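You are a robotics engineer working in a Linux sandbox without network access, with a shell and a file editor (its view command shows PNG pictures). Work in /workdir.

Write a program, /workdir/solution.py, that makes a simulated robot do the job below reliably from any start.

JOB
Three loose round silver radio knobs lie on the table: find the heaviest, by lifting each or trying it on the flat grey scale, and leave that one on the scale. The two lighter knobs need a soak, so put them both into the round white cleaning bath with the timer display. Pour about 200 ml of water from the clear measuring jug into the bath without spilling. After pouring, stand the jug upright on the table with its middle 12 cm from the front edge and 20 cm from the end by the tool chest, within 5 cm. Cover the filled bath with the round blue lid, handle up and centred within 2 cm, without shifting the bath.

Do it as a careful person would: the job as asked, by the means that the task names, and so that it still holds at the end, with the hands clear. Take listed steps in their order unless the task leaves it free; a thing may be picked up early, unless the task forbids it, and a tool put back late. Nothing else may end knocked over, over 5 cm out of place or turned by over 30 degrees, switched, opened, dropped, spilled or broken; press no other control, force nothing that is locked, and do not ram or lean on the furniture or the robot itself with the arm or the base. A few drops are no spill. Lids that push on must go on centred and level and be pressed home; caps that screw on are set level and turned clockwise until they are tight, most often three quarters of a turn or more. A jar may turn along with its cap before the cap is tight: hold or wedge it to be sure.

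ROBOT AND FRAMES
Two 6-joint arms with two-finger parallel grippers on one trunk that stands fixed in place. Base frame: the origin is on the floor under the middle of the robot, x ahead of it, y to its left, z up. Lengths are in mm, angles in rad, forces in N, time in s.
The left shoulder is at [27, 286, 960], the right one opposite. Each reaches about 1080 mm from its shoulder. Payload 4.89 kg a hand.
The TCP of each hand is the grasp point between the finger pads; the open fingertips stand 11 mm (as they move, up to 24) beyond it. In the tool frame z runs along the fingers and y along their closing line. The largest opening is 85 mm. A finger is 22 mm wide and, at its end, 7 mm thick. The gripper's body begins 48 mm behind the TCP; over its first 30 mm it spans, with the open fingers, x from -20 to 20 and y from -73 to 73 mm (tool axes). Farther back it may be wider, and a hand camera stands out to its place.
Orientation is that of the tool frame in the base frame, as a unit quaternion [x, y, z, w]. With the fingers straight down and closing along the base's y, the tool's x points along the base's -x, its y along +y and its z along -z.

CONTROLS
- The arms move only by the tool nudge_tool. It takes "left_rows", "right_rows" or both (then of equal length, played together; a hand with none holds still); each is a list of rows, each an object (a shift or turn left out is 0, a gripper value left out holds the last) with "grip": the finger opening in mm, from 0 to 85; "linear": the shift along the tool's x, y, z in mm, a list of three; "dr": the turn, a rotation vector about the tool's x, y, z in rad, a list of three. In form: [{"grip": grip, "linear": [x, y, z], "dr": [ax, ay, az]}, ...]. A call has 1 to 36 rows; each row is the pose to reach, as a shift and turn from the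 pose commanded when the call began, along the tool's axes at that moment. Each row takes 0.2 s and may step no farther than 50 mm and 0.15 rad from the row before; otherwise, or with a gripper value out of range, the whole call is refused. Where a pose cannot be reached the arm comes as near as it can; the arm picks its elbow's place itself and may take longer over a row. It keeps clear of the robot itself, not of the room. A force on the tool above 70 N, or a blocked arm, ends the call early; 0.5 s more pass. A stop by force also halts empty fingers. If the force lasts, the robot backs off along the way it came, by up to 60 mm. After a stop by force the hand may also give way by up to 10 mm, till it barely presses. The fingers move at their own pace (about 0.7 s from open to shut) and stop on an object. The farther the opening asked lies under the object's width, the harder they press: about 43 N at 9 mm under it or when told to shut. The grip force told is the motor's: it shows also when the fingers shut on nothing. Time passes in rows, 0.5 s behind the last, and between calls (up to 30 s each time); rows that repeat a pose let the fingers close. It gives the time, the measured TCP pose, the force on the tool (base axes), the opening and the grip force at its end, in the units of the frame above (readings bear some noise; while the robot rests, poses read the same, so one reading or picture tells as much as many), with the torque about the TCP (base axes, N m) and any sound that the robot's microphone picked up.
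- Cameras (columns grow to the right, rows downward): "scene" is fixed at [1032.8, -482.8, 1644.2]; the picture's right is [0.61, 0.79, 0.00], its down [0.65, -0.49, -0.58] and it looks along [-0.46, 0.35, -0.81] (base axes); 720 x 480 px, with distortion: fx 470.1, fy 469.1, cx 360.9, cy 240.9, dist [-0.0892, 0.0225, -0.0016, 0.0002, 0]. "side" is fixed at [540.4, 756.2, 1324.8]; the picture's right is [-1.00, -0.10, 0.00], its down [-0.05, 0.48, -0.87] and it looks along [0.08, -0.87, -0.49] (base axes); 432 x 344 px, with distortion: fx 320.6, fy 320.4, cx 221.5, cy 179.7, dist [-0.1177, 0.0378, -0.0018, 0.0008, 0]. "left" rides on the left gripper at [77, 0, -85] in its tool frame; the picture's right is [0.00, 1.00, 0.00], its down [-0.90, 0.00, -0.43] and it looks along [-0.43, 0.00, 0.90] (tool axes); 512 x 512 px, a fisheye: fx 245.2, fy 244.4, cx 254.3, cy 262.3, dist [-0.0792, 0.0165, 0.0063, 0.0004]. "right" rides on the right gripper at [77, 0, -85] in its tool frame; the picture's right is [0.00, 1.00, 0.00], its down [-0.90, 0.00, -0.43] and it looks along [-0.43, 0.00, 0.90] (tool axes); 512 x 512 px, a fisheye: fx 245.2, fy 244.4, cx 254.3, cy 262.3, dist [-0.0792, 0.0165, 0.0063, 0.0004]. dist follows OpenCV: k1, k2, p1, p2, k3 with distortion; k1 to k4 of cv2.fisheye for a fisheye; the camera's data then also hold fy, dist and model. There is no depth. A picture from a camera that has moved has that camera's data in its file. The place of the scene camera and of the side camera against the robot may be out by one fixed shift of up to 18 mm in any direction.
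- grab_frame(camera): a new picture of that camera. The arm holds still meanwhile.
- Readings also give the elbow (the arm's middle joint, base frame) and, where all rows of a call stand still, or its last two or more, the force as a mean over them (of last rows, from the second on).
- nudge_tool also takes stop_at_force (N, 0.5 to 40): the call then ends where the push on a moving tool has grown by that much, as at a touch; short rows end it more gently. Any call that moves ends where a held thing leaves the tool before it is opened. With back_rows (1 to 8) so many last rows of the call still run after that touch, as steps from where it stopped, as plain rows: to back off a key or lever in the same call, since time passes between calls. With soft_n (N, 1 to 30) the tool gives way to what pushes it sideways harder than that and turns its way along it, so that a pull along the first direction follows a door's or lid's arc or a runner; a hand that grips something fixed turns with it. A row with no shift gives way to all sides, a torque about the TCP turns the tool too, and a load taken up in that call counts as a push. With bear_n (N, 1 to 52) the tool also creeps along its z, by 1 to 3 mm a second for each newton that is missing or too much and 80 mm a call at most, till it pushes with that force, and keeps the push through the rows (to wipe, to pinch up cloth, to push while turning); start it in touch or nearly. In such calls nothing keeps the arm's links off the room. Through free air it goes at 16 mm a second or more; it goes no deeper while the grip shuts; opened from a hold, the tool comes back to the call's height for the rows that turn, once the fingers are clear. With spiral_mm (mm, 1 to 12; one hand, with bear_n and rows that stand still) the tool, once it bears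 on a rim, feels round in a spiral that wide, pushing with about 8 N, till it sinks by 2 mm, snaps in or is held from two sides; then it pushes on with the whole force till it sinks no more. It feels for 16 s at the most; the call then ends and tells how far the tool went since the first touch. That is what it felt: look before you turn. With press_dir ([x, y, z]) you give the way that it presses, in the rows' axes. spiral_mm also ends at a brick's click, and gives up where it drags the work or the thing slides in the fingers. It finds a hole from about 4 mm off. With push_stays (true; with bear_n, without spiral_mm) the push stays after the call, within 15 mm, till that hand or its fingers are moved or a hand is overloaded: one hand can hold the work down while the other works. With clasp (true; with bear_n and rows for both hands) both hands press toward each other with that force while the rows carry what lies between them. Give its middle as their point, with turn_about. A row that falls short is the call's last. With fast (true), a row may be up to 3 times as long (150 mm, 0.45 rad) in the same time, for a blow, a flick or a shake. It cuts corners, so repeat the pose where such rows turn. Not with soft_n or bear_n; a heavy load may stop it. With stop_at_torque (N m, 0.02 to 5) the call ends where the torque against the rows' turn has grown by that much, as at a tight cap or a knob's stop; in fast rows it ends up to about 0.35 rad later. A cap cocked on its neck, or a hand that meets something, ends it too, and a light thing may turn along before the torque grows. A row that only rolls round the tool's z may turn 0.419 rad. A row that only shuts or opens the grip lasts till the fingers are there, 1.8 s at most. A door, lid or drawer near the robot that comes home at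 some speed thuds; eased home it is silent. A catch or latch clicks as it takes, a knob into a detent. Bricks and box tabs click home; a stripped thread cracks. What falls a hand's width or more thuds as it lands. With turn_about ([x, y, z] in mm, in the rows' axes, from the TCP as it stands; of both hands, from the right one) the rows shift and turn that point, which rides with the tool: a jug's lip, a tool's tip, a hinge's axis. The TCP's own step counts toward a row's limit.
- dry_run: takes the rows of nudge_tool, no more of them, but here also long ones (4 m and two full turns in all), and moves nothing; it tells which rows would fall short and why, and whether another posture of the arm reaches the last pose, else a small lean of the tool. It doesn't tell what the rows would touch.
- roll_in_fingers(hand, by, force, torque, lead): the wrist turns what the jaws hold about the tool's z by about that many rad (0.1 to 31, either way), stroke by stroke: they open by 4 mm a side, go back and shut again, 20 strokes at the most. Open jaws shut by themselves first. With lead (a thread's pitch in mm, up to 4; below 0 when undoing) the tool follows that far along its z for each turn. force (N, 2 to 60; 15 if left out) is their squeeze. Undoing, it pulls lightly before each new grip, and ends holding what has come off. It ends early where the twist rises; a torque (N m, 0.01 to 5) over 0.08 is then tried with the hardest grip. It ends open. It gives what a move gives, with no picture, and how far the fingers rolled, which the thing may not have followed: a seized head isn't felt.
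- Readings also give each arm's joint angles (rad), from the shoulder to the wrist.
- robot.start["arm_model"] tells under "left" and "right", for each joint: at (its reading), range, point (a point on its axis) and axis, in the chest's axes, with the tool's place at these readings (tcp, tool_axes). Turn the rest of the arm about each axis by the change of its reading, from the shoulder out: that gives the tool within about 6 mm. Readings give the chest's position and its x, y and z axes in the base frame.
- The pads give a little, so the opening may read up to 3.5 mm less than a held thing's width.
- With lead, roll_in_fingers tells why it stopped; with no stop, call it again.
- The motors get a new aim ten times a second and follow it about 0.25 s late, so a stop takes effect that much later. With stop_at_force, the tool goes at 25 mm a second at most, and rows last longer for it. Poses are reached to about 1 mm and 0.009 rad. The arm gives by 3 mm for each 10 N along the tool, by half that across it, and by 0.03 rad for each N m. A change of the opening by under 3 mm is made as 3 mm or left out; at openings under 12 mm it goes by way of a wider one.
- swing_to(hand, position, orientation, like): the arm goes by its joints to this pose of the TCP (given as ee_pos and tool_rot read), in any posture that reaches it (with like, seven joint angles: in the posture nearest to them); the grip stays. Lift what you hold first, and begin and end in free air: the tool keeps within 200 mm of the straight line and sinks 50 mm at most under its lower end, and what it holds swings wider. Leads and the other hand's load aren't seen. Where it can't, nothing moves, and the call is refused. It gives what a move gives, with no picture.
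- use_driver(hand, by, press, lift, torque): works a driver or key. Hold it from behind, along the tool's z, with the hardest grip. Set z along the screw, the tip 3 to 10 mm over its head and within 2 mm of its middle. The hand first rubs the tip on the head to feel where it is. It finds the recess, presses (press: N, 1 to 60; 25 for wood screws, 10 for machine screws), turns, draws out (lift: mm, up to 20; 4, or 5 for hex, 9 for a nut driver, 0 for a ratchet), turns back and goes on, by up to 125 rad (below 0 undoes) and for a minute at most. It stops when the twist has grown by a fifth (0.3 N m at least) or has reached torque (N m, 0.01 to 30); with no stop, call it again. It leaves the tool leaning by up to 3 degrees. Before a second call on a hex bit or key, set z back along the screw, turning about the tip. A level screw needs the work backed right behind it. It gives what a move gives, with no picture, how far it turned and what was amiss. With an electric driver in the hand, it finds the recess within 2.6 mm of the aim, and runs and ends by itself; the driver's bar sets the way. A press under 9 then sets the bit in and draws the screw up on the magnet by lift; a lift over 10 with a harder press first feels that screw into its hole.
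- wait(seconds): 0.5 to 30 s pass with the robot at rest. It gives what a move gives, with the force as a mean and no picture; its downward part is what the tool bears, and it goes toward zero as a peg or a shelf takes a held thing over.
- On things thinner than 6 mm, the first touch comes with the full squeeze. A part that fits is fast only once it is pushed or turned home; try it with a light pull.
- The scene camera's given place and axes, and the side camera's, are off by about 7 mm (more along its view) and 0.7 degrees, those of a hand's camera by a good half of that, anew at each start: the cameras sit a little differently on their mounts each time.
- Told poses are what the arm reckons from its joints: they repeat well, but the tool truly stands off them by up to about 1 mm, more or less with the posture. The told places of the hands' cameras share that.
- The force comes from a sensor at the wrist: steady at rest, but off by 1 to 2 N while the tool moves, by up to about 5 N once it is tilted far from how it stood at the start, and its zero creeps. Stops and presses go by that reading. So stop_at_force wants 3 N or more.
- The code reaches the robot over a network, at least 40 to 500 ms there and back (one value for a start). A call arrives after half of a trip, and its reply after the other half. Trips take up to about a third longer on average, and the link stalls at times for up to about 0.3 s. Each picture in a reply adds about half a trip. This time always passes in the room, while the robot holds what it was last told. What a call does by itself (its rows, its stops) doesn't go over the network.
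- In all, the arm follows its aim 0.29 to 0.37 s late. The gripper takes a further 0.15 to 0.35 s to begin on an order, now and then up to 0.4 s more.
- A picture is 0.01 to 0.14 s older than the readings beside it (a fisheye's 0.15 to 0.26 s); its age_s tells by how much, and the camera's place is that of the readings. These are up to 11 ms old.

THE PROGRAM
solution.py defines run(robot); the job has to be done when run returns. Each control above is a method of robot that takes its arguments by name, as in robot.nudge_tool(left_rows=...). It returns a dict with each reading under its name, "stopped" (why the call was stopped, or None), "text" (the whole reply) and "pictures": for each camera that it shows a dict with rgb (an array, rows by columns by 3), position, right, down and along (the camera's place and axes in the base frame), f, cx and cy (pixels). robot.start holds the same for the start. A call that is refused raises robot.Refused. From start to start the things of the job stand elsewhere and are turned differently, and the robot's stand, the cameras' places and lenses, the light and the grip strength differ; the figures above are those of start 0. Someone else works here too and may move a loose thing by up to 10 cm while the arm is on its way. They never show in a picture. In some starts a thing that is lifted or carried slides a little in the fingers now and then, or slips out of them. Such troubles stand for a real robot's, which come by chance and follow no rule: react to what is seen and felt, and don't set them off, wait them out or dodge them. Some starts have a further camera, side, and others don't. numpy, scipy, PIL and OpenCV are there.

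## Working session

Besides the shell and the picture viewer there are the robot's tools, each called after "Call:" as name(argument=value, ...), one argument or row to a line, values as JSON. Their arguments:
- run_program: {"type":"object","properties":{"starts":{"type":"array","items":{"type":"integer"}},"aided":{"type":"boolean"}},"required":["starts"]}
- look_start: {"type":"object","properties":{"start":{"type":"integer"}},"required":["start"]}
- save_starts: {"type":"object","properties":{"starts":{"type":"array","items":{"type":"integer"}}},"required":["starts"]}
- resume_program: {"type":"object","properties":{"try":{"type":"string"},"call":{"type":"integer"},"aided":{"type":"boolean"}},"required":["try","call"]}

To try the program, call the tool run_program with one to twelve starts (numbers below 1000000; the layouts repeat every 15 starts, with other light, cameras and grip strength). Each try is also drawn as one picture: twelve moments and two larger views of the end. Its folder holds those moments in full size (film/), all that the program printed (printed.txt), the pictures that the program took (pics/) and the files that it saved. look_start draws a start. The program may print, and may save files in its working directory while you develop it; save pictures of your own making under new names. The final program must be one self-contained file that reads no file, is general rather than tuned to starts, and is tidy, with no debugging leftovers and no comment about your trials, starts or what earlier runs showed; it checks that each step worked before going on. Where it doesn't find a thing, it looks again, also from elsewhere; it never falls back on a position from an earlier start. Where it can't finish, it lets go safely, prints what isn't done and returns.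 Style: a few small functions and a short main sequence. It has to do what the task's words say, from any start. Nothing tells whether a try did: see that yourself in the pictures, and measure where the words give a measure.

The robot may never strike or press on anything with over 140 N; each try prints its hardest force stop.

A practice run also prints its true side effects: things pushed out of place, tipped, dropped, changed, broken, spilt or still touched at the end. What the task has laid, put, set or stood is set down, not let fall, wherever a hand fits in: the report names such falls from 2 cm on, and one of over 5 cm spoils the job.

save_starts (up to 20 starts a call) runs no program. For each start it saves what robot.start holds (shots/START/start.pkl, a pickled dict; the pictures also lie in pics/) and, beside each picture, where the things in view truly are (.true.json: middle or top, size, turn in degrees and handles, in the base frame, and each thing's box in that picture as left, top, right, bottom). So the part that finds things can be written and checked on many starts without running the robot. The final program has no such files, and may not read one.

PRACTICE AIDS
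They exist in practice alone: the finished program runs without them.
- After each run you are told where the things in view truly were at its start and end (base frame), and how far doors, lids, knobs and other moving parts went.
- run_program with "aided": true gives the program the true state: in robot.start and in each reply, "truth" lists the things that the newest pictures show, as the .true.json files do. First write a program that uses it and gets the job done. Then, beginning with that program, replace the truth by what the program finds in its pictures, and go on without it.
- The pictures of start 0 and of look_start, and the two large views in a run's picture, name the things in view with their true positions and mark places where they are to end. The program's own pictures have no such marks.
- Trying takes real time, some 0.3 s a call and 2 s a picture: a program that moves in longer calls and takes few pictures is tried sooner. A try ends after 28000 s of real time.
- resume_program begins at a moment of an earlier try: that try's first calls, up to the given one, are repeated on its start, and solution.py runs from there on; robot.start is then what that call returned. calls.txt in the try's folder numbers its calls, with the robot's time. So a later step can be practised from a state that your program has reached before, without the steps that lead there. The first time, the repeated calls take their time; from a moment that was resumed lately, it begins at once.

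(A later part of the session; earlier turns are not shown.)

Call:
run_program(
  starts=[18,45,46,47,48,49,50,51,52,53],
)

```text
start 18: the program ran to its end; ended at 505 s after 245 calls; force stops 0; side effects: none; picture: runs/018_start18/film.png
truly, at the start (base frame, mm): pulled tuning knob middle [648.0, -7.0, 749.0], turned 59.0 degrees; parts scale pan top [463.0, 170.0, 758.0], turned -90.0 degrees; pulled tone knob middle [612.0, -84.0, 749.0], turned -65.0 degrees; ultrasonic bath middle [791.0, -331.0, 800.0], turned -20.0 degrees; pulled tone knob middle [579.0, -224.0, 749.0], turned 38.0 degrees; water jug middle [364.0, -272.0, 812.0], turned -88.0 degrees; table end top [430.0, -230.0, 740.0], turned -90.0 degrees; bath lid middle [447.0, -18.0, 756.0], turned -82.0 degrees; sorting tray middle [628.0, 165.0, 750.0], turned -90.0 degrees; parts scale middle [445.0, 170.0, 749.0], turned -90.0 degrees; parts scale tare button middle [359.0, 115.0, 759.0], slid to -0.0 (shut 0.0, open 2.0); tuner circuit board middle [730.0, -25.0, 749.0], turned -82.0 degrees; sponge middle [570.0, -320.0, 756.0]
truly, at the end (base frame, mm): pulled tuning knob middle [461.0, 172.0, 767.0], turned 59.0 degrees; parts scale pan top [463.0, 170.0, 758.0], turned -90.0 degrees; pulled tone knob middle [812.0, -317.0, 804.0], turned -57.0 degrees; ultrasonic bath middle [792.0, -331.0, 800.0], turned -21.0 degrees; pulled tone knob middle [778.0, -320.0, 804.0], turned 47.0 degrees; water jug middle [456.0, -218.0, 812.0], turned 1.0 degrees; table end top [430.0, -230.0, 740.0], turned -90.0 degrees; bath lid middle [796.0, -319.0, 871.0], turned -79.0 degrees; sponge middle [570.0, -320.0, 756.0]; dial cord pulley middle [597.0, 415.0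, 756.0], turned to 0.0 degrees (shut 0.0, open 360.0); tuner circuit board middle [730.0, -25.0, 749.0], turned -82.0 degrees
truly, parts that move: parts scale tare button slides from 0 (shut) to 2 (open) mm: -0 at the start, -0 to -0 on the way, -0 at the end; dial cord pulley turns from 0 (shut) to 360 (open) degrees: 0 at the start, 0 to 0 on the way, 0 at the end; bath start button slides from 0 (shut) to 2 (open) mm: -0 at the start, -0 to -0 on the way, -0 at the end; soldering station heat knob turns from 0 (shut) to 270 (open) degrees: 0 at the start, 0 to 0 on the way, 0 at the end; dial cord pulley turns from 0 (shut) to 360 (open) degrees: 0 at the start, 0 to 0 on the way, 0 at the end; dial cord pulley turns from 0 (shut) to 360 (open) degrees: -0 at the start, -0 to -0 on the way, -0 at the end; soldering station power button slides from 0 (shut) to 2 (open) mm: -0 at the start, -0 to -0 on the way, -0 at the end; dial cord pulley turns from 0 (shut) to 360 (open) degrees: -0 at the start, -0 to -0 on the way, -0 at the end
The 29 mm knob weighs 14 g
The 29 mm knob weighs 14 g
The 41 mm knob weighs 30 g
193 ml poured

start 45: the program ran to its end; ended at 623 s after 256 calls; force stops 0; side effects: none; picture: runs/018_start45/film.png
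truly, at the start (base frame, mm): pulled tuning knob middle [671.0, 38.0, 749.0], turned -180.0 degrees; parts scale pan top [513.0, 220.0, 758.0], turned -90.0 degrees; pulled tone knob middle [620.0, -46.0, 749.0], turned 174.0 degrees; ultrasonic bath middle [892.0, -140.0, 800.0], turned -180.0 degrees; pulled tone knob middle [603.0, -150.0, 749.0], turned 22.0 degrees; water jug middle [469.0, -279.0, 812.0], turned -87.0 degrees; table end top [480.0, -180.0, 740.0], turned -90.0 degrees; bath lid middle [478.0, 31.0, 756.0], turned -94.0 degrees; parts scale middle [495.0, 220.0, 749.0], turned -90.0 degrees; parts scale tare button middle [409.0, 165.0, 759.0], slid to -0.0 (shut 0.0, open 2.0); sorting tray middle [678.0, 215.0, 750.0], turned -90.0 degrees
truly, at the end (base frame, mm): pulled tuning knob middle [510.0, 220.0, 767.0], turned -179.0 degrees; parts scale pan top [513.0, 220.0, 758.0], turned -90.0 degrees; pulled tone knob middle [909.0, -146.0, 804.0], turned -170.0 degrees; ultrasonic bath middle [892.0, -140.0, 800.0], turned -180.0 degrees; pulled tone knob middle [875.0, -156.0, 804.0], turned 62.0 degrees; water jug middle [503.0, -173.0, 812.0], turned 0.0 degrees; table end top [480.0, -180.0, 740.0], turned -90.0 degrees; bath lid middle [891.0, -151.0, 871.0], turned -94.0 degrees; sponge middle [620.0, -270.0, 756.0]; tuner circuit board middle [780.0, 25.0, 749.0], turned -82.0 degrees
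truly, parts that move: parts scale tare button slides from 0 (shut) to 2 (open) mm: -0 at the start, -0 to -0 on the way, -0 at the end; bath start button slides from 0 (shut) to 2 (open) mm: -0 at the start, -0 to -0 on the way, -0 at the end; dial cord pulley turns from 0 (shut) to 360 (open) degrees: 0 at the start, 0 to 0 on the way, 0 at the end; soldering station power button slides from 0 (shut) to 2 (open) mm: -0 at the start, -0 to -0 on the way, -0 at the end; soldering station heat knob turns from 0 (shut) to 270 (open) degrees: 0 at the start, 0 to 0 on the way, 0 at the end; dial cord pulley turns from 0 (shut) to 360 (open) degrees: 0 at the start, 0 to 0 on the way, 0 at the end; dial cord pulley turns from 0 (shut) to 360 (open) degrees: -0 at the start, -0 to -0 on the way, -0 at the end; dial cord pulley turns from 0 (shut) to 360 (open) degrees: -0 at the start, -0 to -0 on the way, -0 at the end
The 29 mm knob weighs 14 g
The 29 mm knob weighs 14 g
weigh_knob: the held thing slipped out; trying again
The 41 mm knob weighs 30 g
198 ml poured

start 46: the program ran to its end; ended at 386 s after 169 calls; force stops 0; side effects: none; picture: runs/018_start46/film.png
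truly, at the start (base frame, mm): pulled tuning knob middle [696.0, 16.0, 749.0], turned 162.0 degrees; parts scale pan top [513.0, 220.0, 758.0], turned -90.0 degrees; pulled tone knob middle [791.0, -67.0, 749.0], turned -44.0 degrees; ultrasonic bath middle [930.0, -186.0, 800.0], turned -90.0 degrees; pulled tone knob middle [604.0, -135.0, 749.0], turned -53.0 degrees; water jug middle [439.0, -226.0, 812.0], turned 14.0 degrees; table end top [480.0, -180.0, 740.0], turned -90.0 degrees; bath lid middle [500.0, 28.0, 756.0], turned 3.0 degrees; parts scale middle [495.0, 220.0, 749.0], turned -90.0 degrees; sorting tray middle [678.0, 215.0, 750.0], turned -90.0 degrees; parts scale tare button middle [409.0, 165.0, 759.0], slid to -0.0 (shut 0.0, open 2.0); sponge middle [620.0, -270.0, 756.0]; tuner circuit board middle [780.0, 25.0, 749.0], turned -82.0 degrees
truly, at the end (base frame, mm): pulled tuning knob middle [510.0, 222.0, 767.0], turned 163.0 degrees; parts scale pan top [513.0, 220.0, 758.0], turned -90.0 degrees; pulled tone knob middle [968.0, -74.0, 754.0], turned 38.0 degrees; ultrasonic bath middle [930.0, -186.0, 800.0], turned -90.0 degrees; pulled tone knob middle [604.0, -133.0, 749.0], turned -52.0 degrees; water jug middle [439.0, -226.0, 812.0], turned 14.0 degrees; table end top [480.0, -180.0, 740.0], turned -90.0 degrees; bath lid middle [500.0, 28.0, 756.0], turned 3.0 degrees; soldering iron middle [909.0, 116.0, 780.0], turned -10.0 degrees; soldering iron rest middle [890.0, 120.0, 766.0], turned -10.0 degrees; tuner circuit board middle [780.0, 25.0, 749.0], turned -82.0 degrees; soldering station power button middle [1044.0, 24.0, 794.0], slid to -0.0 (shut 0.0, open 2.0); soldering station heat knob middle [1037.0, -28.0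, 777.0], turned to 0.0 degrees (shut 0.0, open 270.0); sorting tray middle [678.0, 215.0, 750.0], turned -90.0 degrees; soldering iron lead middle [1093.0, 151.0, 745.0]; zip bag middle [864.0, 358.0, 742.0], its own corners [[787.0, 278.0, 744.0], [948.0, 286.0, 745.0], [940.0, 436.0, 743.0], [780.0, 427.0, 745.0]], 100% lying open
truly, parts that move: parts scale tare button slides from 0 (shut) to 2 (open) mm: -0 at the start, -0 to -0 on the way, -0 at the end; bath start button slides from 0 (shut) to 2 (open) mm: -0 at the start, -0 to -0 on the way, -0 at the end; soldering station heat knob turns from 0 (shut) to 270 (open) degrees: 0 at the start, 0 to 0 on the way, 0 at the end; dial cord pulley turns from 0 (shut) to 360 (open) degrees: 0 at the start, 0 to 0 on the way, 0 at the end; dial cord pulley turns from 0 (shut) to 360 (open) degrees: 0 at the start, 0 to 0 on the way, 0 at the end; dial cord pulley turns from 0 (shut) to 360 (open) degrees: -0 at the start, -0 to -0 on the way, -0 at the end; soldering station power button slides from 0 (shut) to 2 (open) mm: -0 at the start, -0 to -0 on the way, -0 at the end; dial cord pulley turns from 0 (shut) to 360 (open) degrees: -0 at the start, -0 to -0 on the way, -0 at the end
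The 29 mm knob weighs 14 g
The 29 mm knob weighs 14 g
The 41 mm knob weighs 30 g
soak_knob: the held thing slipped out; trying again
soak_knob: the hand fell short of [966.  17. 940.]; trying again
soak_knob: the hand fell short of [926.  75. 939.]; trying again
Stopped: the hand fell short of [893. 150. 940.]. Not done: soak the lighter knobs, make room for the jug, pour the water, stand the jug, cover the bath, check and withdraw

start 47: the program ran to its end; ended at 706 s after 281 calls; force stops 0; side effects: none; picture: runs/018_start47/film.png
truly, at the start (base frame, mm): pulled tuning knob middle [676.0, 116.0, 749.0], turned 69.0 degrees; parts scale pan top [513.0, 270.0, 758.0], turned -90.0 degrees; pulled tone knob middle [653.0, 12.0, 749.0], turned 116.0 degrees; ultrasonic bath middle [902.0, -97.0, 800.0], turned -101.0 degrees; pulled tone knob middle [613.0, -104.0, 749.0], turned 142.0 degrees; water jug middle [477.0, -188.0, 812.0], turned 106.0 degrees; table end top [480.0, -130.0, 740.0], turned -90.0 degrees; bath lid middle [480.0, 70.0, 756.0], turned -90.0 degrees; parts scale middle [495.0, 270.0, 749.0], turned -90.0 degrees; sponge middle [620.0, -220.0, 756.0]; sorting tray middle [678.0, 265.0, 750.0], turned -90.0 degrees; parts scale tare button middle [409.0, 215.0, 759.0], slid to -0.0 (shut 0.0, open 2.0)
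truly, at the end (base frame, mm): pulled tuning knob middle [513.0, 270.0, 767.0], turned 144.0 degrees; parts scale pan top [513.0, 270.0, 758.0], turned -90.0 degrees; pulled tone knob middle [933.0, -91.0, 804.0], turned 137.0 degrees; ultrasonic bath middle [902.0, -96.0, 800.0], turned -101.0 degrees; pulled tone knob middle [898.0, -104.0, 804.0], turned 176.0 degrees; water jug middle [502.0, -118.0, 812.0], turned 2.0 degrees; table end top [480.0, -130.0, 740.0], turned -90.0 degrees; bath lid middle [915.0, -98.0, 871.0], turned -86.0 degrees; sponge middle [620.0, -220.0, 756.0]; bath start button middle [804.0, -112.0, 774.0], slid to -0.0 (shut 0.0, open 2.0); dial cord pulley middle [647.0, 515.0, 756.0], turned to 0.0 degrees (shut 0.0, open 360.0); tuner circuit board middle [780.0, 75.0, 749.0], turned -82.0 degrees
truly, parts that move: parts scale tare button slides from 0 (shut) to 2 (open) mm: -0 at the start, -0 to -0 on the way, -0 at the end; dial cord pulley turns from 0 (shut) to 360 (open) degrees: 0 at the start, 0 to 0 on the way, 0 at the end; bath start button slides from 0 (shut) to 2 (open) mm: -0 at the start, -0 to -0 on the way, -0 at the end; dial cord pulley turns from 0 (shut) to 360 (open) degrees: 0 at the start, 0 to 0 on the way, 0 at the end; dial cord pulley turns from 0 (shut) to 360 (open) degrees: -0 at the start, -0 to -0 on the way, -0 at the end; dial cord pulley turns from 0 (shut) to 360 (open) degrees: -0 at the start, -0 to -0 on the way, -0 at the end; soldering station heat knob turns from 0 (shut) to 270 (open) degrees: 0 at the start, 0 to 0 on the way, 0 at the end; soldering station power button slides from 0 (shut) to 2 (open) mm: -0 at the start, -0 to -0 on the way, -0 at the end
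The 29 mm knob weighs 14 g
The 29 mm knob weighs 14 g
return_knob: the fingers shut to 0 mm; trying again
The 41 mm knob weighs 30 g
199 ml poured
carry_lid: the lid does not lie where it should; trying again

start 48: the program ran to its end; ended at 600 s after 280 calls; force stops 0; side effects: none; picture: runs/018_start48/film.png
truly, at the start (base frame, mm): pulled tuning knob middle [648.0, -7.0, 749.0], turned 59.0 degrees; parts scale pan top [463.0, 170.0, 758.0], turned -90.0 degrees; pulled tone knob middle [612.0, -84.0, 749.0], turned -65.0 degrees; ultrasonic bath middle [791.0, -331.0, 800.0], turned -20.0 degrees; pulled tone knob middle [579.0, -224.0, 749.0], turned 38.0 degrees; water jug middle [364.0, -272.0, 812.0], turned -88.0 degrees; table end top [430.0, -230.0, 740.0], turned -90.0 degrees; bath lid middle [447.0, -18.0, 756.0], turned -82.0 degrees; parts scale tare button middle [359.0, 115.0, 759.0], slid to -0.0 (shut 0.0, open 2.0); parts scale middle [445.0, 170.0, 749.0], turned -90.0 degrees
truly, at the end (base frame, mm): pulled tuning knob middle [461.0, 171.0, 767.0], turned 59.0 degrees; parts scale pan top [463.0, 170.0, 758.0], turned -90.0 degrees; pulled tone knob middle [812.0, -317.0, 804.0], turned -56.0 degrees; ultrasonic bath middle [790.0, -332.0, 800.0], turned -21.0 degrees; pulled tone knob middle [777.0, -321.0, 804.0], turned 19.0 degrees; water jug middle [455.0, -217.0, 812.0], turned 0.0 degrees; table end top [430.0, -230.0, 740.0], turned -90.0 degrees; bath lid middle [794.0, -321.0, 871.0], turned -80.0 degrees; sponge middle [569.0, -328.0, 756.0]; dial cord pulley middle [597.0, 415.0, 756.0], turned to 0.0 degrees (shut 0.0, open 360.0); tuner circuit board middle [730.0, -25.0, 749.0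], turned -82.0 degrees
truly, parts that move: parts scale tare button slides from 0 (shut) to 2 (open) mm: -0 at the start, -0 to -0 on the way, -0 at the end; dial cord pulley turns from 0 (shut) to 360 (open) degrees: 0 at the start, 0 to 0 on the way, 0 at the end; bath start button slides from 0 (shut) to 2 (open) mm: -0 at the start, -0 to -0 on the way, -0 at the end; soldering station heat knob turns from 0 (shut) to 270 (open) degrees: 0 at the start, 0 to 0 on the way, 0 at the end; soldering station power button slides from 0 (shut) to 2 (open) mm: -0 at the start, -0 to -0 on the way, -0 at the end; dial cord pulley turns from 0 (shut) to 360 (open) degrees: 0 at the start, 0 to 0 on the way, 0 at the end; dial cord pulley turns from 0 (shut) to 360 (open) degrees: -0 at the start, -0 to -0 on the way, -0 at the end; dial cord pulley turns from 0 (shut) to 360 (open) degrees: -0 at the start, -0 to -0 on the way, -0 at the end
The 29 mm knob weighs 14 g
return_knob: the fingers shut to 0 mm; trying again
The 29 mm knob weighs 14 g
The 41 mm knob weighs 30 g
soak_knob: the held thing slipped out; trying again
soak_knob: the held thing slipped out; trying again
195 ml poured

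start 49: the program ran to its end; ended at 541 s after 261 calls; force stops 0; side effects: none; picture: runs/018_start49/film.png
truly, at the start (base frame, mm): pulled tuning knob middle [688.0, 53.0, 749.0], turned 173.0 degrees; parts scale pan top [513.0, 220.0, 758.0], turned -90.0 degrees; pulled tone knob middle [691.0, -34.0, 749.0], turned 31.0 degrees; ultrasonic bath middle [872.0, -196.0, 800.0], turned -7.0 degrees; pulled tone knob middle [655.0, -105.0, 749.0], turned -14.0 degrees; water jug middle [444.0, -271.0, 812.0], turned 86.0 degrees; table end top [480.0, -180.0, 740.0], turned -90.0 degrees; bath lid middle [523.0, 22.0, 756.0], turned -94.0 degrees; sponge middle [620.0, -270.0, 756.0]; parts scale middle [495.0, 220.0, 749.0], turned -90.0 degrees; parts scale tare button middle [409.0, 165.0, 759.0], slid to -0.0 (shut 0.0, open 2.0); sorting tray middle [678.0, 215.0, 750.0], turned -90.0 degrees
truly, at the end (base frame, mm): pulled tuning knob middle [511.0, 219.0, 767.0], turned 173.0 degrees; parts scale pan top [513.0, 220.0, 758.0], turned -90.0 degrees; pulled tone knob middle [887.0, -180.0, 804.0], turned 44.0 degrees; ultrasonic bath middle [871.0, -196.0, 800.0], turned -7.0 degrees; pulled tone knob middle [855.0, -188.0, 804.0], turned 3.0 degrees; water jug middle [506.0, -166.0, 812.0], turned 2.0 degrees; table end top [480.0, -180.0, 740.0], turned -90.0 degrees; bath lid middle [872.0, -185.0, 871.0], turned -93.0 degrees; sponge middle [620.0, -270.0, 756.0]; tuner circuit board middle [780.0, 25.0, 749.0], turned -82.0 degrees
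truly, parts that move: parts scale tare button slides from 0 (shut) to 2 (open) mm: -0 at the start, -0 to -0 on the way, -0 at the end; bath start button slides from 0 (shut) to 2 (open) mm: -0 at the start, -0 to -0 on the way, -0 at the end; soldering station heat knob turns from 0 (shut) to 270 (open) degrees: 0 at the start, 0 to 0 on the way, 0 at the end; dial cord pulley turns from 0 (shut) to 360 (open) degrees: 0 at the start, 0 to 0 on the way, 0 at the end; dial cord pulley turns from 0 (shut) to 360 (open) degrees: 0 at the start, 0 to 0 on the way, 0 at the end; dial cord pulley turns from 0 (shut) to 360 (open) degrees: -0 at the start, -0 to -0 on the way, -0 at the end; dial cord pulley turns from 0 (shut) to 360 (open) degrees: -0 at the start, -0 to -0 on the way, -0 at the end; soldering station power button slides from 0 (shut) to 2 (open) mm: -0 at the start, -0 to -0 on the way, -0 at the end
weigh_knob: the held thing slipped out; trying again
The 29 mm knob weighs 14 g
The 29 mm knob weighs 14 g
The 41 mm knob weighs 30 g
186 ml poured

start 50: the program ran to its end; ended at 537 s after 243 calls; force stops 0; side effects: none; picture: runs/018_start50/film.png
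truly, at the start (base frame, mm): pulled tuning knob middle [565.0, -50.0, 749.0], turned 148.0 degrees; parts scale pan top [463.0, 170.0, 758.0], turned -90.0 degrees; pulled tone knob middle [637.0, -169.0, 749.0], turned -155.0 degrees; ultrasonic bath middle [784.0, -308.0, 800.0], turned -153.0 degrees; pulled tone knob middle [523.0, -201.0, 749.0], turned -50.0 degrees; water jug middle [414.0, -340.0, 812.0], turned -169.0 degrees; table end top [430.0, -230.0, 740.0], turned -90.0 degrees; bath lid middle [430.0, -30.0, 756.0], turned -90.0 degrees; sponge middle [570.0, -320.0, 756.0]; parts scale tare button middle [359.0, 115.0, 759.0], slid to -0.0 (shut 0.0, open 2.0); parts scale middle [445.0, 170.0, 749.0], turned -90.0 degrees
truly, at the end (base frame, mm): pulled tuning knob middle [460.0, 169.0, 767.0], turned 148.0 degrees; parts scale pan top [463.0, 170.0, 758.0], turned -90.0 degrees; pulled tone knob middle [807.0, -317.0, 804.0], turned -146.0 degrees; ultrasonic bath middle [784.0, -308.0, 800.0], turned -153.0 degrees; pulled tone knob middle [771.0, -322.0, 804.0], turned -13.0 degrees; water jug middle [456.0, -218.0, 812.0], turned -1.0 degrees; table end top [430.0, -230.0, 740.0], turned -90.0 degrees; bath lid middle [789.0, -320.0, 871.0], turned -90.0 degrees; sponge middle [570.0, -320.0, 756.0]; bath start button middle [710.0, -241.0, 774.0], slid to -0.0 (shut 0.0, open 2.0); dial cord pulley middle [597.0, 415.0, 756.0], turned to 0.0 degrees (shut 0.0, open 360.0); tuner circuit board middle [730.0, -25.0, 749.0], turned -82.0 degrees
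truly, parts that move: parts scale tare button slides from 0 (shut) to 2 (open) mm: -0 at the start, -0 to -0 on the way, -0 at the end; dial cord pulley turns from 0 (shut) to 360 (open) degrees: 0 at the start, 0 to 0 on the way, 0 at the end; bath start button slides from 0 (shut) to 2 (open) mm: -0 at the start, -0 to -0 on the way, -0 at the end; dial cord pulley turns from 0 (shut) to 360 (open) degrees: 0 at the start, 0 to 0 on the way, 0 at the end; dial cord pulley turns from 0 (shut) to 360 (open) degrees: -0 at the start, -0 to -0 on the way, -0 at the end; dial cord pulley turns from 0 (shut) to 360 (open) degrees: -0 at the start, -0 to -0 on the way, -0 at the end; soldering station heat knob turns from 0 (shut) to 270 (open) degrees: 0 at the start, 0 to 0 on the way, 0 at the end; soldering station power button slides from 0 (shut) to 2 (open) mm: -0 at the start, -0 to -0 on the way, -0 at the end
The 29 mm knob weighs 14 g
The 29 mm knob weighs 14 g
The 41 mm knob weighs 30 g
206 ml poured

start 51: the program ran to its end; ended at 501 s after 242 calls; force stops 0; side effects: none; picture: runs/018_start51/film.png
truly, at the start (base frame, mm): pulled tuning knob middle [639.0, 4.0, 749.0], turned 130.0 degrees; parts scale pan top [463.0, 170.0, 758.0], turned -90.0 degrees; pulled tone knob middle [585.0, -83.0, 749.0], turned -29.0 degrees; ultrasonic bath middle [764.0, -313.0, 800.0], turned -36.0 degrees; pulled tone knob middle [505.0, -145.0, 749.0], turned -5.0 degrees; water jug middle [410.0, -305.0, 812.0], turned -90.0 degrees; table end top [430.0, -230.0, 740.0], turned -90.0 degrees; bath lid middle [430.0, -30.0, 756.0], turned -90.0 degrees; bath start button middle [738.0, -408.0, 774.0], slid to -0.0 (shut 0.0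, open 2.0); sponge middle [570.0, -320.0, 756.0]; parts scale tare button middle [359.0, 115.0, 759.0], slid to -0.0 (shut 0.0, open 2.0); parts scale middle [445.0, 170.0, 749.0], turned -90.0 degrees
truly, at the end (base frame, mm): pulled tuning knob middle [462.0, 170.0, 767.0], turned 130.0 degrees; parts scale pan top [463.0, 170.0, 758.0], turned -90.0 degrees; pulled tone knob middle [788.0, -299.0, 804.0], turned -18.0 degrees; ultrasonic bath middle [764.0, -313.0, 800.0], turned -36.0 degrees; pulled tone knob middle [753.0, -305.0, 804.0], turned 2.0 degrees; water jug middle [453.0, -217.0, 812.0], turned 2.0 degrees; table end top [430.0, -230.0, 740.0], turned -90.0 degrees; bath lid middle [770.0, -302.0, 871.0], turned -90.0 degrees; sponge middle [570.0, -320.0, 756.0]; bath start button middle [738.0, -408.0, 774.0], slid to -0.0 (shut 0.0, open 2.0); dial cord pulley middle [597.0, 415.0, 756.0], turned to 0.0 degrees (shut 0.0, open 360.0); tuner circuit board middle [730.0, -25.0, 749.0], turned -82.0 degrees
truly, parts that move: bath start button slides from 0 (shut) to 2 (open) mm: -0 at the start, -0 to -0 on the way, -0 at the end; parts scale tare button slides from 0 (shut) to 2 (open) mm: -0 at the start, -0 to -0 on the way, -0 at the end; dial cord pulley turns from 0 (shut) to 360 (open) degrees: 0 at the start, 0 to 0 on the way, 0 at the end; soldering station heat knob turns from 0 (shut) to 270 (open) degrees: 0 at the start, 0 to 0 on the way, 0 at the end; soldering station power button slides from 0 (shut) to 2 (open) mm: -0 at the start, -0 to -0 on the way, -0 at the end; dial cord pulley turns from 0 (shut) to 360 (open) degrees: 0 at the start, 0 to 0 on the way, 0 at the end; dial cord pulley turns from 0 (shut) to 360 (open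) degrees: -0 at the start, -0 to -0 on the way, -0 at the end; dial cord pulley turns from 0 (shut) to 360 (open) degrees: -0 at the start, -0 to -0 on the way, -0 at the end
The 29 mm knob weighs 14 g
The 29 mm knob weighs 14 g
The 41 mm knob weighs 30 g
199 ml poured

start 52: the program ran to its end; ended at 516 s after 248 calls; force stops 0; side effects: none; picture: runs/018_start52/film.png
truly, at the start (base frame, mm): pulled tuning knob middle [634.0, -11.0, 749.0], turned -112.0 degrees; parts scale pan top [463.0, 220.0, 758.0], turned -90.0 degrees; pulled tone knob middle [657.0, -92.0, 749.0], turned 122.0 degrees; ultrasonic bath middle [829.0, -275.0, 800.0], turned -98.0 degrees; pulled tone knob middle [472.0, -115.0, 749.0], turned 56.0 degrees; water jug middle [415.0, -250.0, 812.0], turned 0.0 degrees; table end top [430.0, -180.0, 740.0], turned -90.0 degrees; bath lid middle [430.0, 20.0, 756.0], turned -90.0 degrees; sponge middle [570.0, -270.0, 756.0]; parts scale tare button middle [359.0, 165.0, 759.0], slid to -0.0 (shut 0.0, open 2.0); parts scale middle [445.0, 220.0, 749.0], turned -90.0 degrees
truly, at the end (base frame, mm): pulled tuning knob middle [461.0, 219.0, 767.0], turned -112.0 degrees; parts scale pan top [463.0, 220.0, 758.0], turned -90.0 degrees; pulled tone knob middle [857.0, -273.0, 804.0], turned 131.0 degrees; ultrasonic bath middle [829.0, -275.0, 800.0], turned -98.0 degrees; pulled tone knob middle [824.0, -279.0, 804.0], turned 158.0 degrees; water jug middle [453.0, -167.0, 812.0], turned -1.0 degrees; table end top [430.0, -180.0, 740.0], turned -90.0 degrees; bath lid middle [841.0, -276.0, 871.0], turned -90.0 degrees; sponge middle [570.0, -270.0, 756.0]; dial cord pulley middle [597.0,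 465.0, 756.0], turned to 0.0 degrees (shut 0.0, open 360.0); three pulley bracket middle [605.0, 462.0, 753.0], turned -90.0 degrees; tuner circuit board middle [730.0, 25.0, 749.0], turned -82.0 degrees
truly, parts that move: parts scale tare button slides from 0 (shut) to 2 (open) mm: -0 at the start, -0 to -0 on the way, -0 at the end; dial cord pulley turns from 0 (shut) to 360 (open) degrees: 0 at the start, 0 to 0 on the way, 0 at the end; bath start button slides from 0 (shut) to 2 (open) mm: -0 at the start, -0 to -0 on the way, -0 at the end; soldering station heat knob turns from 0 (shut) to 270 (open) degrees: 0 at the start, 0 to 0 on the way, 0 at the end; soldering station power button slides from 0 (shut) to 2 (open) mm: -0 at the start, -0 to -0 on the way, -0 at the end; dial cord pulley turns from 0 (shut) to 360 (open) degrees: 0 at the start, 0 to 0 on the way, 0 at the end; dial cord pulley turns from 0 (shut) to 360 (open) degrees: -0 at the start, -0 to -0 on the way, -0 at the end; dial cord pulley turns from 0 (shut) to 360 (open) degrees: -0 at the start, -0 to -0 on the way, -0 at the end
The 29 mm knob weighs 14 g
The 29 mm knob weighs 14 g
The 41 mm knob weighs 30 g
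198 ml poured

start 53: the program ran to its end; ended at 663 s after 273 calls; force stops 0; side effects: none; picture: runs/018_start53/film.png
truly, at the start (base frame, mm): pulled tuning knob middle [689.0, 30.0, 749.0], turned -39.0 degrees; parts scale pan top [513.0, 220.0, 758.0], turned -90.0 degrees; pulled tone knob middle [784.0, -103.0, 749.0], turned 178.0 degrees; ultrasonic bath middle [849.0, -273.0, 800.0], turned -116.0 degrees; pulled tone knob middle [605.0, -156.0, 749.0], turned -94.0 degrees; water jug middle [460.0, -255.0, 812.0], turned -90.0 degrees; table end top [480.0, -180.0, 740.0], turned -90.0 degrees; bath lid middle [480.0, 20.0, 756.0], turned -90.0 degrees; parts scale middle [495.0, 220.0, 749.0], turned -90.0 degrees; parts scale tare button middle [409.0, 165.0, 759.0], slid to -0.0 (shut 0.0, open 2.0); sorting tray middle [678.0, 215.0, 750.0], turned -90.0 degrees; sponge middle [620.0, -270.0, 756.0]
truly, at the end (base frame, mm): pulled tuning knob middle [512.0, 219.0, 767.0], turned 41.0 degrees; parts scale pan top [513.0, 220.0, 758.0], turned -90.0 degrees; pulled tone knob middle [876.0, -276.0, 804.0], turned -172.0 degrees; ultrasonic bath middle [849.0, -273.0, 800.0], turned -116.0 degrees; pulled tone knob middle [842.0, -282.0, 804.0], turned -70.0 degrees; water jug middle [504.0, -171.0, 812.0], turned -2.0 degrees; table end top [480.0, -180.0, 740.0], turned -90.0 degrees; bath lid middle [861.0, -279.0, 871.0], turned -93.0 degrees; sponge middle [620.0, -270.0, 756.0]; bath start button middle [750.0, -264.0, 774.0], slid to -0.0 (shut 0.0, open 2.0); tuner circuit board middle [780.0, 25.0, 749.0], turned -82.0 degrees
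truly, parts that move: parts scale tare button slides from 0 (shut) to 2 (open) mm: -0 at the start, -0 to -0 on the way, -0 at the end; bath start button slides from 0 (shut) to 2 (open) mm: -0 at the start, -0 to -0 on the way, -0 at the end; dial cord pulley turns from 0 (shut) to 360 (open) degrees: 0 at the start, 0 to 0 on the way, 0 at the end; soldering station heat knob turns from 0 (shut) to 270 (open) degrees: 0 at the start, 0 to 0 on the way, 0 at the end; soldering station power button slides from 0 (shut) to 2 (open) mm: -0 at the start, -0 to -0 on the way, -0 at the end; dial cord pulley turns from 0 (shut) to 360 (open) degrees: 0 at the start, 0 to 0 on the way, 0 at the end; dial cord pulley turns from 0 (shut) to 360 (open) degrees: -0 at the start, -0 to -0 on the way, -0 at the end; dial cord pulley turns from 0 (shut) to 360 (open) degrees: -0 at the start, -0 to -0 on the way, -0 at the end
The 29 mm knob weighs 14 g
The 29 mm knob weighs 14 g
weigh_knob: the held thing slipped out; trying again
weigh_knob: the held thing slipped out; trying again
The 41 mm knob weighs 30 g
208 ml poured
```

```bash
cd /workdir; tail -25 runs/018_start46/log.txt | cut -c1-220; tail -32 runs/018_start46/calls.txt | cut -c1-200; for s in 45 47 48 49 53; do echo == $s; grep -E "STOP|SOUND|PRINT|lid " runs/018_start$s/log.txt | cut -c1-200; done
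```

```text
[107 v27] knob [696.5  18.4] 740.0 [-0.    0.75]
[109 v28] knob [696.5  17.5] 740.0 [0.75]
[115 v29] knob [790.3 -65. ] 740.0 [0.75]
[121 v30] knob [ 604.7 -133.6] 740.0 [0.65]
[121 v30] done survey_the_bench
[127 v31] knob [791.2 -65.1] 740.0 [0.78]
[168 v33] PRINT The 29 mm knob weighs 14 g
[174 v34] knob [513.8 222.7] 758.0 [0.74]
[213 v35] knob [ 604.2 -133. ] 740.0 [0.67]
[248 v37] PRINT The 29 mm knob weighs 14 g
[254 v38] knob [510.2 223.7] 758.0 [0.74]
[292 v39] knob [696.7  18.2] 740.0 [0.74]
[322 v41] PRINT The 41 mm knob weighs 30 g
[322 v41] done weigh_the_knobs
[328 v42] knob [510.5 222.7] 758.0 [0.81]
[328 v42] done leave_the_heaviest_on_the_scale
[334 v43] knob [791.5 -62.1] 740.0 [0.74]
[363 v43] STOP stopped in row 16 (right hand): the held thing left the tool; the commanded pose is now th [858.7, -81.7, 937.5] [-0.7, -0.8, 0.5]
[363 v43] SOUND heard: thud
[363 v43] PRINT soak_knob: the held thing slipped out; trying again
[373 v45] suggest knob (480, 200) [[596.0, 299.0]]
[376 v45] PRINT soak_knob: the hand fell short of [966.  17. 940.]; trying again
[381 v46] PRINT soak_knob: the hand fell short of [926.  75. 939.]; trying again
[386 v47] PRINT Stopped: the hand fell short of [893. 150. 940.]. Not done: soak the lighter knobs, make room for the jug, pour the water, stand the jug, cover the bath, check and withdraw
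[386 v47] end
138 317.5 s nudge_tool
139 319.0 s nudge_tool
140 320.3 s wait
141 320.5 s grab_frame
142 321.9 s wait
143 322.1 s grab_frame
144 324.6 s nudge_tool
145 326.3 s nudge_tool
146 327.9 s nudge_tool
147 328.2 s grab_frame
148 334.1 s nudge_tool
149 334.4 s grab_frame
150 339.1 s nudge_tool
151 343.6 s nudge_tool
152 345.3 s nudge_tool
153 352.0 s nudge_tool
154 354.9 s nudge_tool
155 357.0 s nudge_tool
156 359.5 s nudge_tool
157 363.4 s nudge_tool
158 368.5 s nudge_tool
159 370.6 s nudge_tool
160 370.8 s grab_frame
161 373.3 s nudge_tool
162 373.6 s grab_frame
163 376.0 s nudge_tool
164 378.2 s nudge_tool
165 378.5 s grab_frame
166 380.6 s nudge_tool
167 382.9 s nudge_tool
168 383.2 s grab_frame
169 385.5 s nudge_tool
== 45
[9 v1] suggest lid (130, 130) [[108.0, 402.0]]
[13 v2] lid [474.9  33.5] 743.0 0.92 0.68
[148 v32] PRINT The 29 mm knob weighs 14 g
[226 v36] PRINT The 29 mm knob weighs 14 g
[264 v37] STOP stopped in row 10 (right hand): the force on the tool changed by as much as was asked; the [602.5, -148.0, 765.4] [0.6, 0.3, 0.7]
[291 v38] STOP stopped in row 4 (right hand): the held thing left the tool; the commanded pose is now the [670.5, 40.2, 819.9] [0.1, 0.1, -0.3]
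[291 v38] PRINT weigh_knob: the held thing slipped out; trying again
[328 v41] PRINT The 41 mm knob weighs 30 g
[376 v44] STOP stopped in row 10 (right hand): the force on the tool changed by as much as was asked; the [908.0, -145.9, 824.5] [0.4, 0.0, 1.0]
[448 v49] lid [477.   32.1] 740.0 0.88 0.68
[543 v58] STOP stopped in row 5 (right hand): the force on the tool changed by as much as was asked; the  [532.6, -199.4, 852.4] [0.4, -0.1, -2.6]
[552 v59] PRINT 198 ml poured
[566 v62] lid [477.2  32.1] 740.2 0.88 0.67
[584 v62] lid held [477.5  32.2 783.2] tilt 0.34 w 24.9 gf 39.8 f [0.6, 0.9, 0.6] tq [-0.1, 0.07, 0.01] []
[599 v62] lid down [ 890.5 -150.6  897.4] tilt 0.23 w 44.7 gf 0.1 f [0.7, 0.4, 0.4] tq [-0.04, 0.11, 0.01] []
[608 v63] lid [ 889.7 -150. ] 855.7 0.93 0.46
== 47
[6 v1] suggest lid (130, 130) [[115.0, 390.0]]
[10 v2] lid [471.2  67.4] 741.6 0.88 0.67
[137 v33] PRINT The 29 mm knob weighs 14 g
[220 v37] PRINT The 29 mm knob weighs 14 g
[252 v38] PRINT return_knob: the fingers shut to 0 mm; trying again
[350 v43] PRINT The 41 mm knob weighs 30 g
[402 v46] STOP stopped in row 9 (right hand): the force on the tool changed by as much as was asked; the  [930.6, -91.0, 825.2] [0.1, 0.6, 1.5]
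[456 v49] STOP stopped in row 10 (right hand): the force on the tool changed by as much as was asked; the [897.2, -104.0, 821.0] [0.1, -0.1, 1.4]
[472 v51] lid [479.5  71.1] 739.8 0.88 0.65
[559 v60] STOP stopped in row 4 (right hand): the force on the tool changed by as much as was asked; the  [532.3, -86.0, 870.9] [-0.5, 0.8, -0.8]
[567 v61] PRINT 199 ml poured
[580 v64] lid [479.7  71. ] 739.8 0.87 0.65
[598 v64] lid held [479.1  71.3 783.5] tilt 8.38 w 25.2 gf 42.4 f [0.7, 1.4, 0.9] tq [-0.2, 0.09, 0.01] []
[610 v64] STOP stopped in row 10 (right hand): the force on the tool changed by as much as was asked; the [913.5, -97.7, 902.8] [-0.4, 0.6, 0.4]
[610 v64] lid touch [913.5 -97.7 902.8] tilt 8.89 w 24.8 gf 41.9 f [-0.4, 0.6, 0.4] tq [-0.13, 0.12, 0.02] []
[630 v64] lid down [ 904.7 -101.2  901.7] tilt 9.52 w 45.2 gf 0.1 f [0.1, 0.5, 0.1] tq [-0.07, 0.0, 0.01] []
[640 v65] lid [ 905.6 -100.8] 859.6 0.98 0.7
[640 v65] PRINT carry_lid: the lid does not lie where it should; trying again
[643 v66] lid [ 905.5 -100.9] 859.4 0.96 0.67
[661 v66] lid held [ 905.3 -100.9  902.5] tilt 8.24 w 25.2 gf 41.9 f [1.1, 0.8, 1.7] tq [-0.1, 0.13, 0.05] []
[670 v66] STOP stopped in row 9 (right hand): the force on the tool changed by as much as was asked; the  [914.3, -97.3, 905.0] [-0.2, 1.5, 1.1]
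[670 v66] lid touch [914.3 -97.3 905. ] tilt 8.82 w 25.2 gf 42.0 f [-0.2, 1.5, 1.1] tq [-0.23, -0.04, -0.01] []
[678 v66] STOP stopped in row 3 (right hand): it sank and bears again, or is held from two sides; the com [911.5, -98.8, 898.6] [0.1, 1.7, 1.7]
[680 v66] lid down [911.5 -98.7 898.7] tilt 9.57 w 45.6 gf 0.1 f [0.0, 1.4, 0.5] tq [-0.22, 0.0, 0.0] []
[689 v67] lid [914.7 -96.6] 855.4 0.93 0.54
== 48
[9 v1] suggest lid (130, 130) [[127.0, 393.0]]
[12 v2] lid [447.5 -19.1] 735.3 0.95 0.68
[129 v31] PRINT The 29 mm knob weighs 14 g
[151 v32] PRINT return_knob: the fingers shut to 0 mm; trying again
[184 v34] STOP stopped in row 10 (right hand): the force on the tool changed by as much as was asked; the [612.3, -82.2, 765.3] [0.1, 1.2, 0.6]
[222 v37] PRINT The 29 mm knob weighs 14 g
[254 v38] STOP stopped in row 10 (right hand): the force on the tool changed by as much as was asked; the [578.3, -222.8, 764.9] [0.3, 1.5, 0.3]
[292 v41] PRINT The 41 mm knob weighs 30 g
[322 v43] STOP stopped in row 7 (right hand): the held thing left the tool; the commanded pose is now the [751.8, -209.4, 933.1] [-0.5, 1.7, -0.1]
[322 v43] SOUND heard: thud
[322 v43] PRINT soak_knob: the held thing slipped out; trying again
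[360 v46] STOP stopped in row 10 (right hand): the force on the tool changed by as much as was asked; the [811.1, -318.2, 822.8] [0.3, 1.3, 0.7]
[388 v48] STOP stopped in row 8 (right hand): the held thing left the tool; the commanded pose is now the [578.1, -221.9, 924.4] [0.1, 1.2, -0.9]
[388 v48] SOUND heard: thud
[388 v48] PRINT soak_knob: the held thing slipped out; trying again
[437 v53] lid [446.1 -17.6] 740.1 0.93 0.67
[524 v62] STOP stopped in row 7 (right hand): the force on the tool changed by as much as was asked; the  [484.8, -249.4, 848.7] [-0.4, 1.1, -1.9]
[533 v63] PRINT 195 ml poured
[543 v66] lid [446.4 -17.9] 740.2 0.93 0.66
[560 v66] lid held [446.9 -17.7 783.2] tilt 0.47 w 25.5 gf 26.9 f [0.0, 1.3, 0.6] tq [-0.22, 0.01, 0.03] []
[572 v66] lid touch [ 793.9 -320.1  900.2] tilt 0.98 w 24.9 gf 26.2 f [0.6, 0.7, 3.8] tq [0.12, 0.02, 0.0] []
[579 v66] STOP stopped in row 3 (right hand): it sank and bears again, or is held from two sides; the com [792.8, -321.8, 898.0] [0.7, 1.3, -0.4]
[581 v66] lid down [ 793.  -321.6  898. ] tilt 0.34 w 45.5 gf 0.0 f [0.7, 1.7, -0.5] tq [-0.23, 0.1, 0.02] []
[585 v67] lid [ 792.5 -320.5] 855.5 0.82 0.43
== 49
[7 v1] suggest lid (130, 130) [[155.0, 393.0]]
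[10 v2] lid [522.6  25.5] 743.2 0.91 0.72
[111 v30] STOP stopped in row 4 (right hand): the held thing left the tool; the commanded pose is now the [656.3, 19.4, 819.7] [0.3, -0.4, -0.1]
[111 v30] PRINT weigh_knob: the held thing slipped out; trying again
[142 v32] STOP stopped in row 10 (right hand): the force on the tool changed by as much as was asked; the [513.0, 220.5, 786.0] [0.8, 0.1, 1.2]
[146 v34] PRINT The 29 mm knob weighs 14 g
[208 v38] PRINT The 29 mm knob weighs 14 g
[272 v42] PRINT The 41 mm knob weighs 30 g
[376 v50] lid [524.6  22.6] 739.7 0.89 0.67
[459 v59] STOP stopped in row 4 (right hand): the force on the tool changed by as much as was asked; the  [536.5, -134.3, 860.3] [0.7, -0.2, -1.7]
[466 v60] PRINT 186 ml poured
[478 v63] lid [524.8  22.6] 740.2 0.91 0.68
[496 v63] lid held [524.7  22.8 783.6] tilt 0.26 w 25.6 gf 30.7 f [0.0, 0.0, 0.6] tq [0.02, 0.0, 0.03] []
[507 v63] STOP stopped in row 10 (right hand): the force on the tool changed by as much as was asked; the [875.3, -182.9, 902.6] [0.4, 0.1, 0.0]
[507 v63] lid touch [ 875.3 -182.9  902.6] tilt 0.73 w 25.6 gf 31.0 f [0.4, 0.1, 0.0] tq [-0.05, 0.06, 0.03] []
[515 v63] STOP stopped in row 3 (right hand): it sank and bears again, or is held from two sides; the com [872.1, -184.6, 898.4] [0.7, -0.3, 0.1]
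[517 v63] lid down [ 872.2 -184.5  898.4] tilt 0.36 w 45.2 gf 0.1 f [0.4, 0.2, -0.6] tq [-0.03, 0.06, 0.01] []
[528 v64] lid [ 873.4 -184.2] 855.6 0.95 0.48
== 53
[8 v1] suggest lid (130, 130) [[112.0, 391.0]]
[12 v2] lid [476.3  18.4] 743.7 0.9 0.7
[161 v33] PRINT The 29 mm knob weighs 14 g
[241 v37] PRINT The 29 mm knob weighs 14 g
[277 v38] STOP stopped in row 9 (right hand): the force on the tool changed by as much as was asked; the  [605.7, -155.5, 769.2] [-0.1, 0.2, 1.3]
[306 v39] STOP stopped in row 5 (right hand): the held thing left the tool; the commanded pose is now the [605.1, 117.2, 820.2] [-0.2, -0.2, 0.3]
[306 v39] PRINT weigh_knob: the held thing slipped out; trying again
[334 v41] STOP stopped in row 4 (right hand): the held thing left the tool; the commanded pose is now the [663.4, 55.7, 818.9] [-0.4, -0.1, -0.4]
[334 v41] PRINT weigh_knob: the held thing slipped out; trying again
[378 v45] PRINT The 41 mm knob weighs 30 g
[478 v51] STOP stopped in row 10 (right hand): the force on the tool changed by as much as was asked; the [842.2, -282.7, 821.9] [-0.1, 0.1, 1.4]
[490 v53] lid [479.9  19.1] 740.2 0.95 0.66
[584 v62] STOP stopped in row 8 (right hand): the force on the tool changed by as much as was asked; the  [534.0, -202.2, 849.1] [0.8, 0.2, -1.2]
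[593 v63] PRINT 208 ml poured
[606 v66] lid [480.   19.2] 739.7 0.93 0.67
[623 v66] lid held [479.8  19.5 782.8] tilt 0.11 w 25.6 gf 29.6 f [0.4, 0.3, 0.8] tq [-0.06, 0.04, 0.01] []
[639 v66] lid down [ 859.5 -279.5  898.2] tilt 0.36 w 44.8 gf 0.0 f [0.5, 0.1, 0.8] tq [-0.03, 0.02, 0.01] []
[647 v67] lid [ 860.  -280.5] 855.8 0.79 0.46
```

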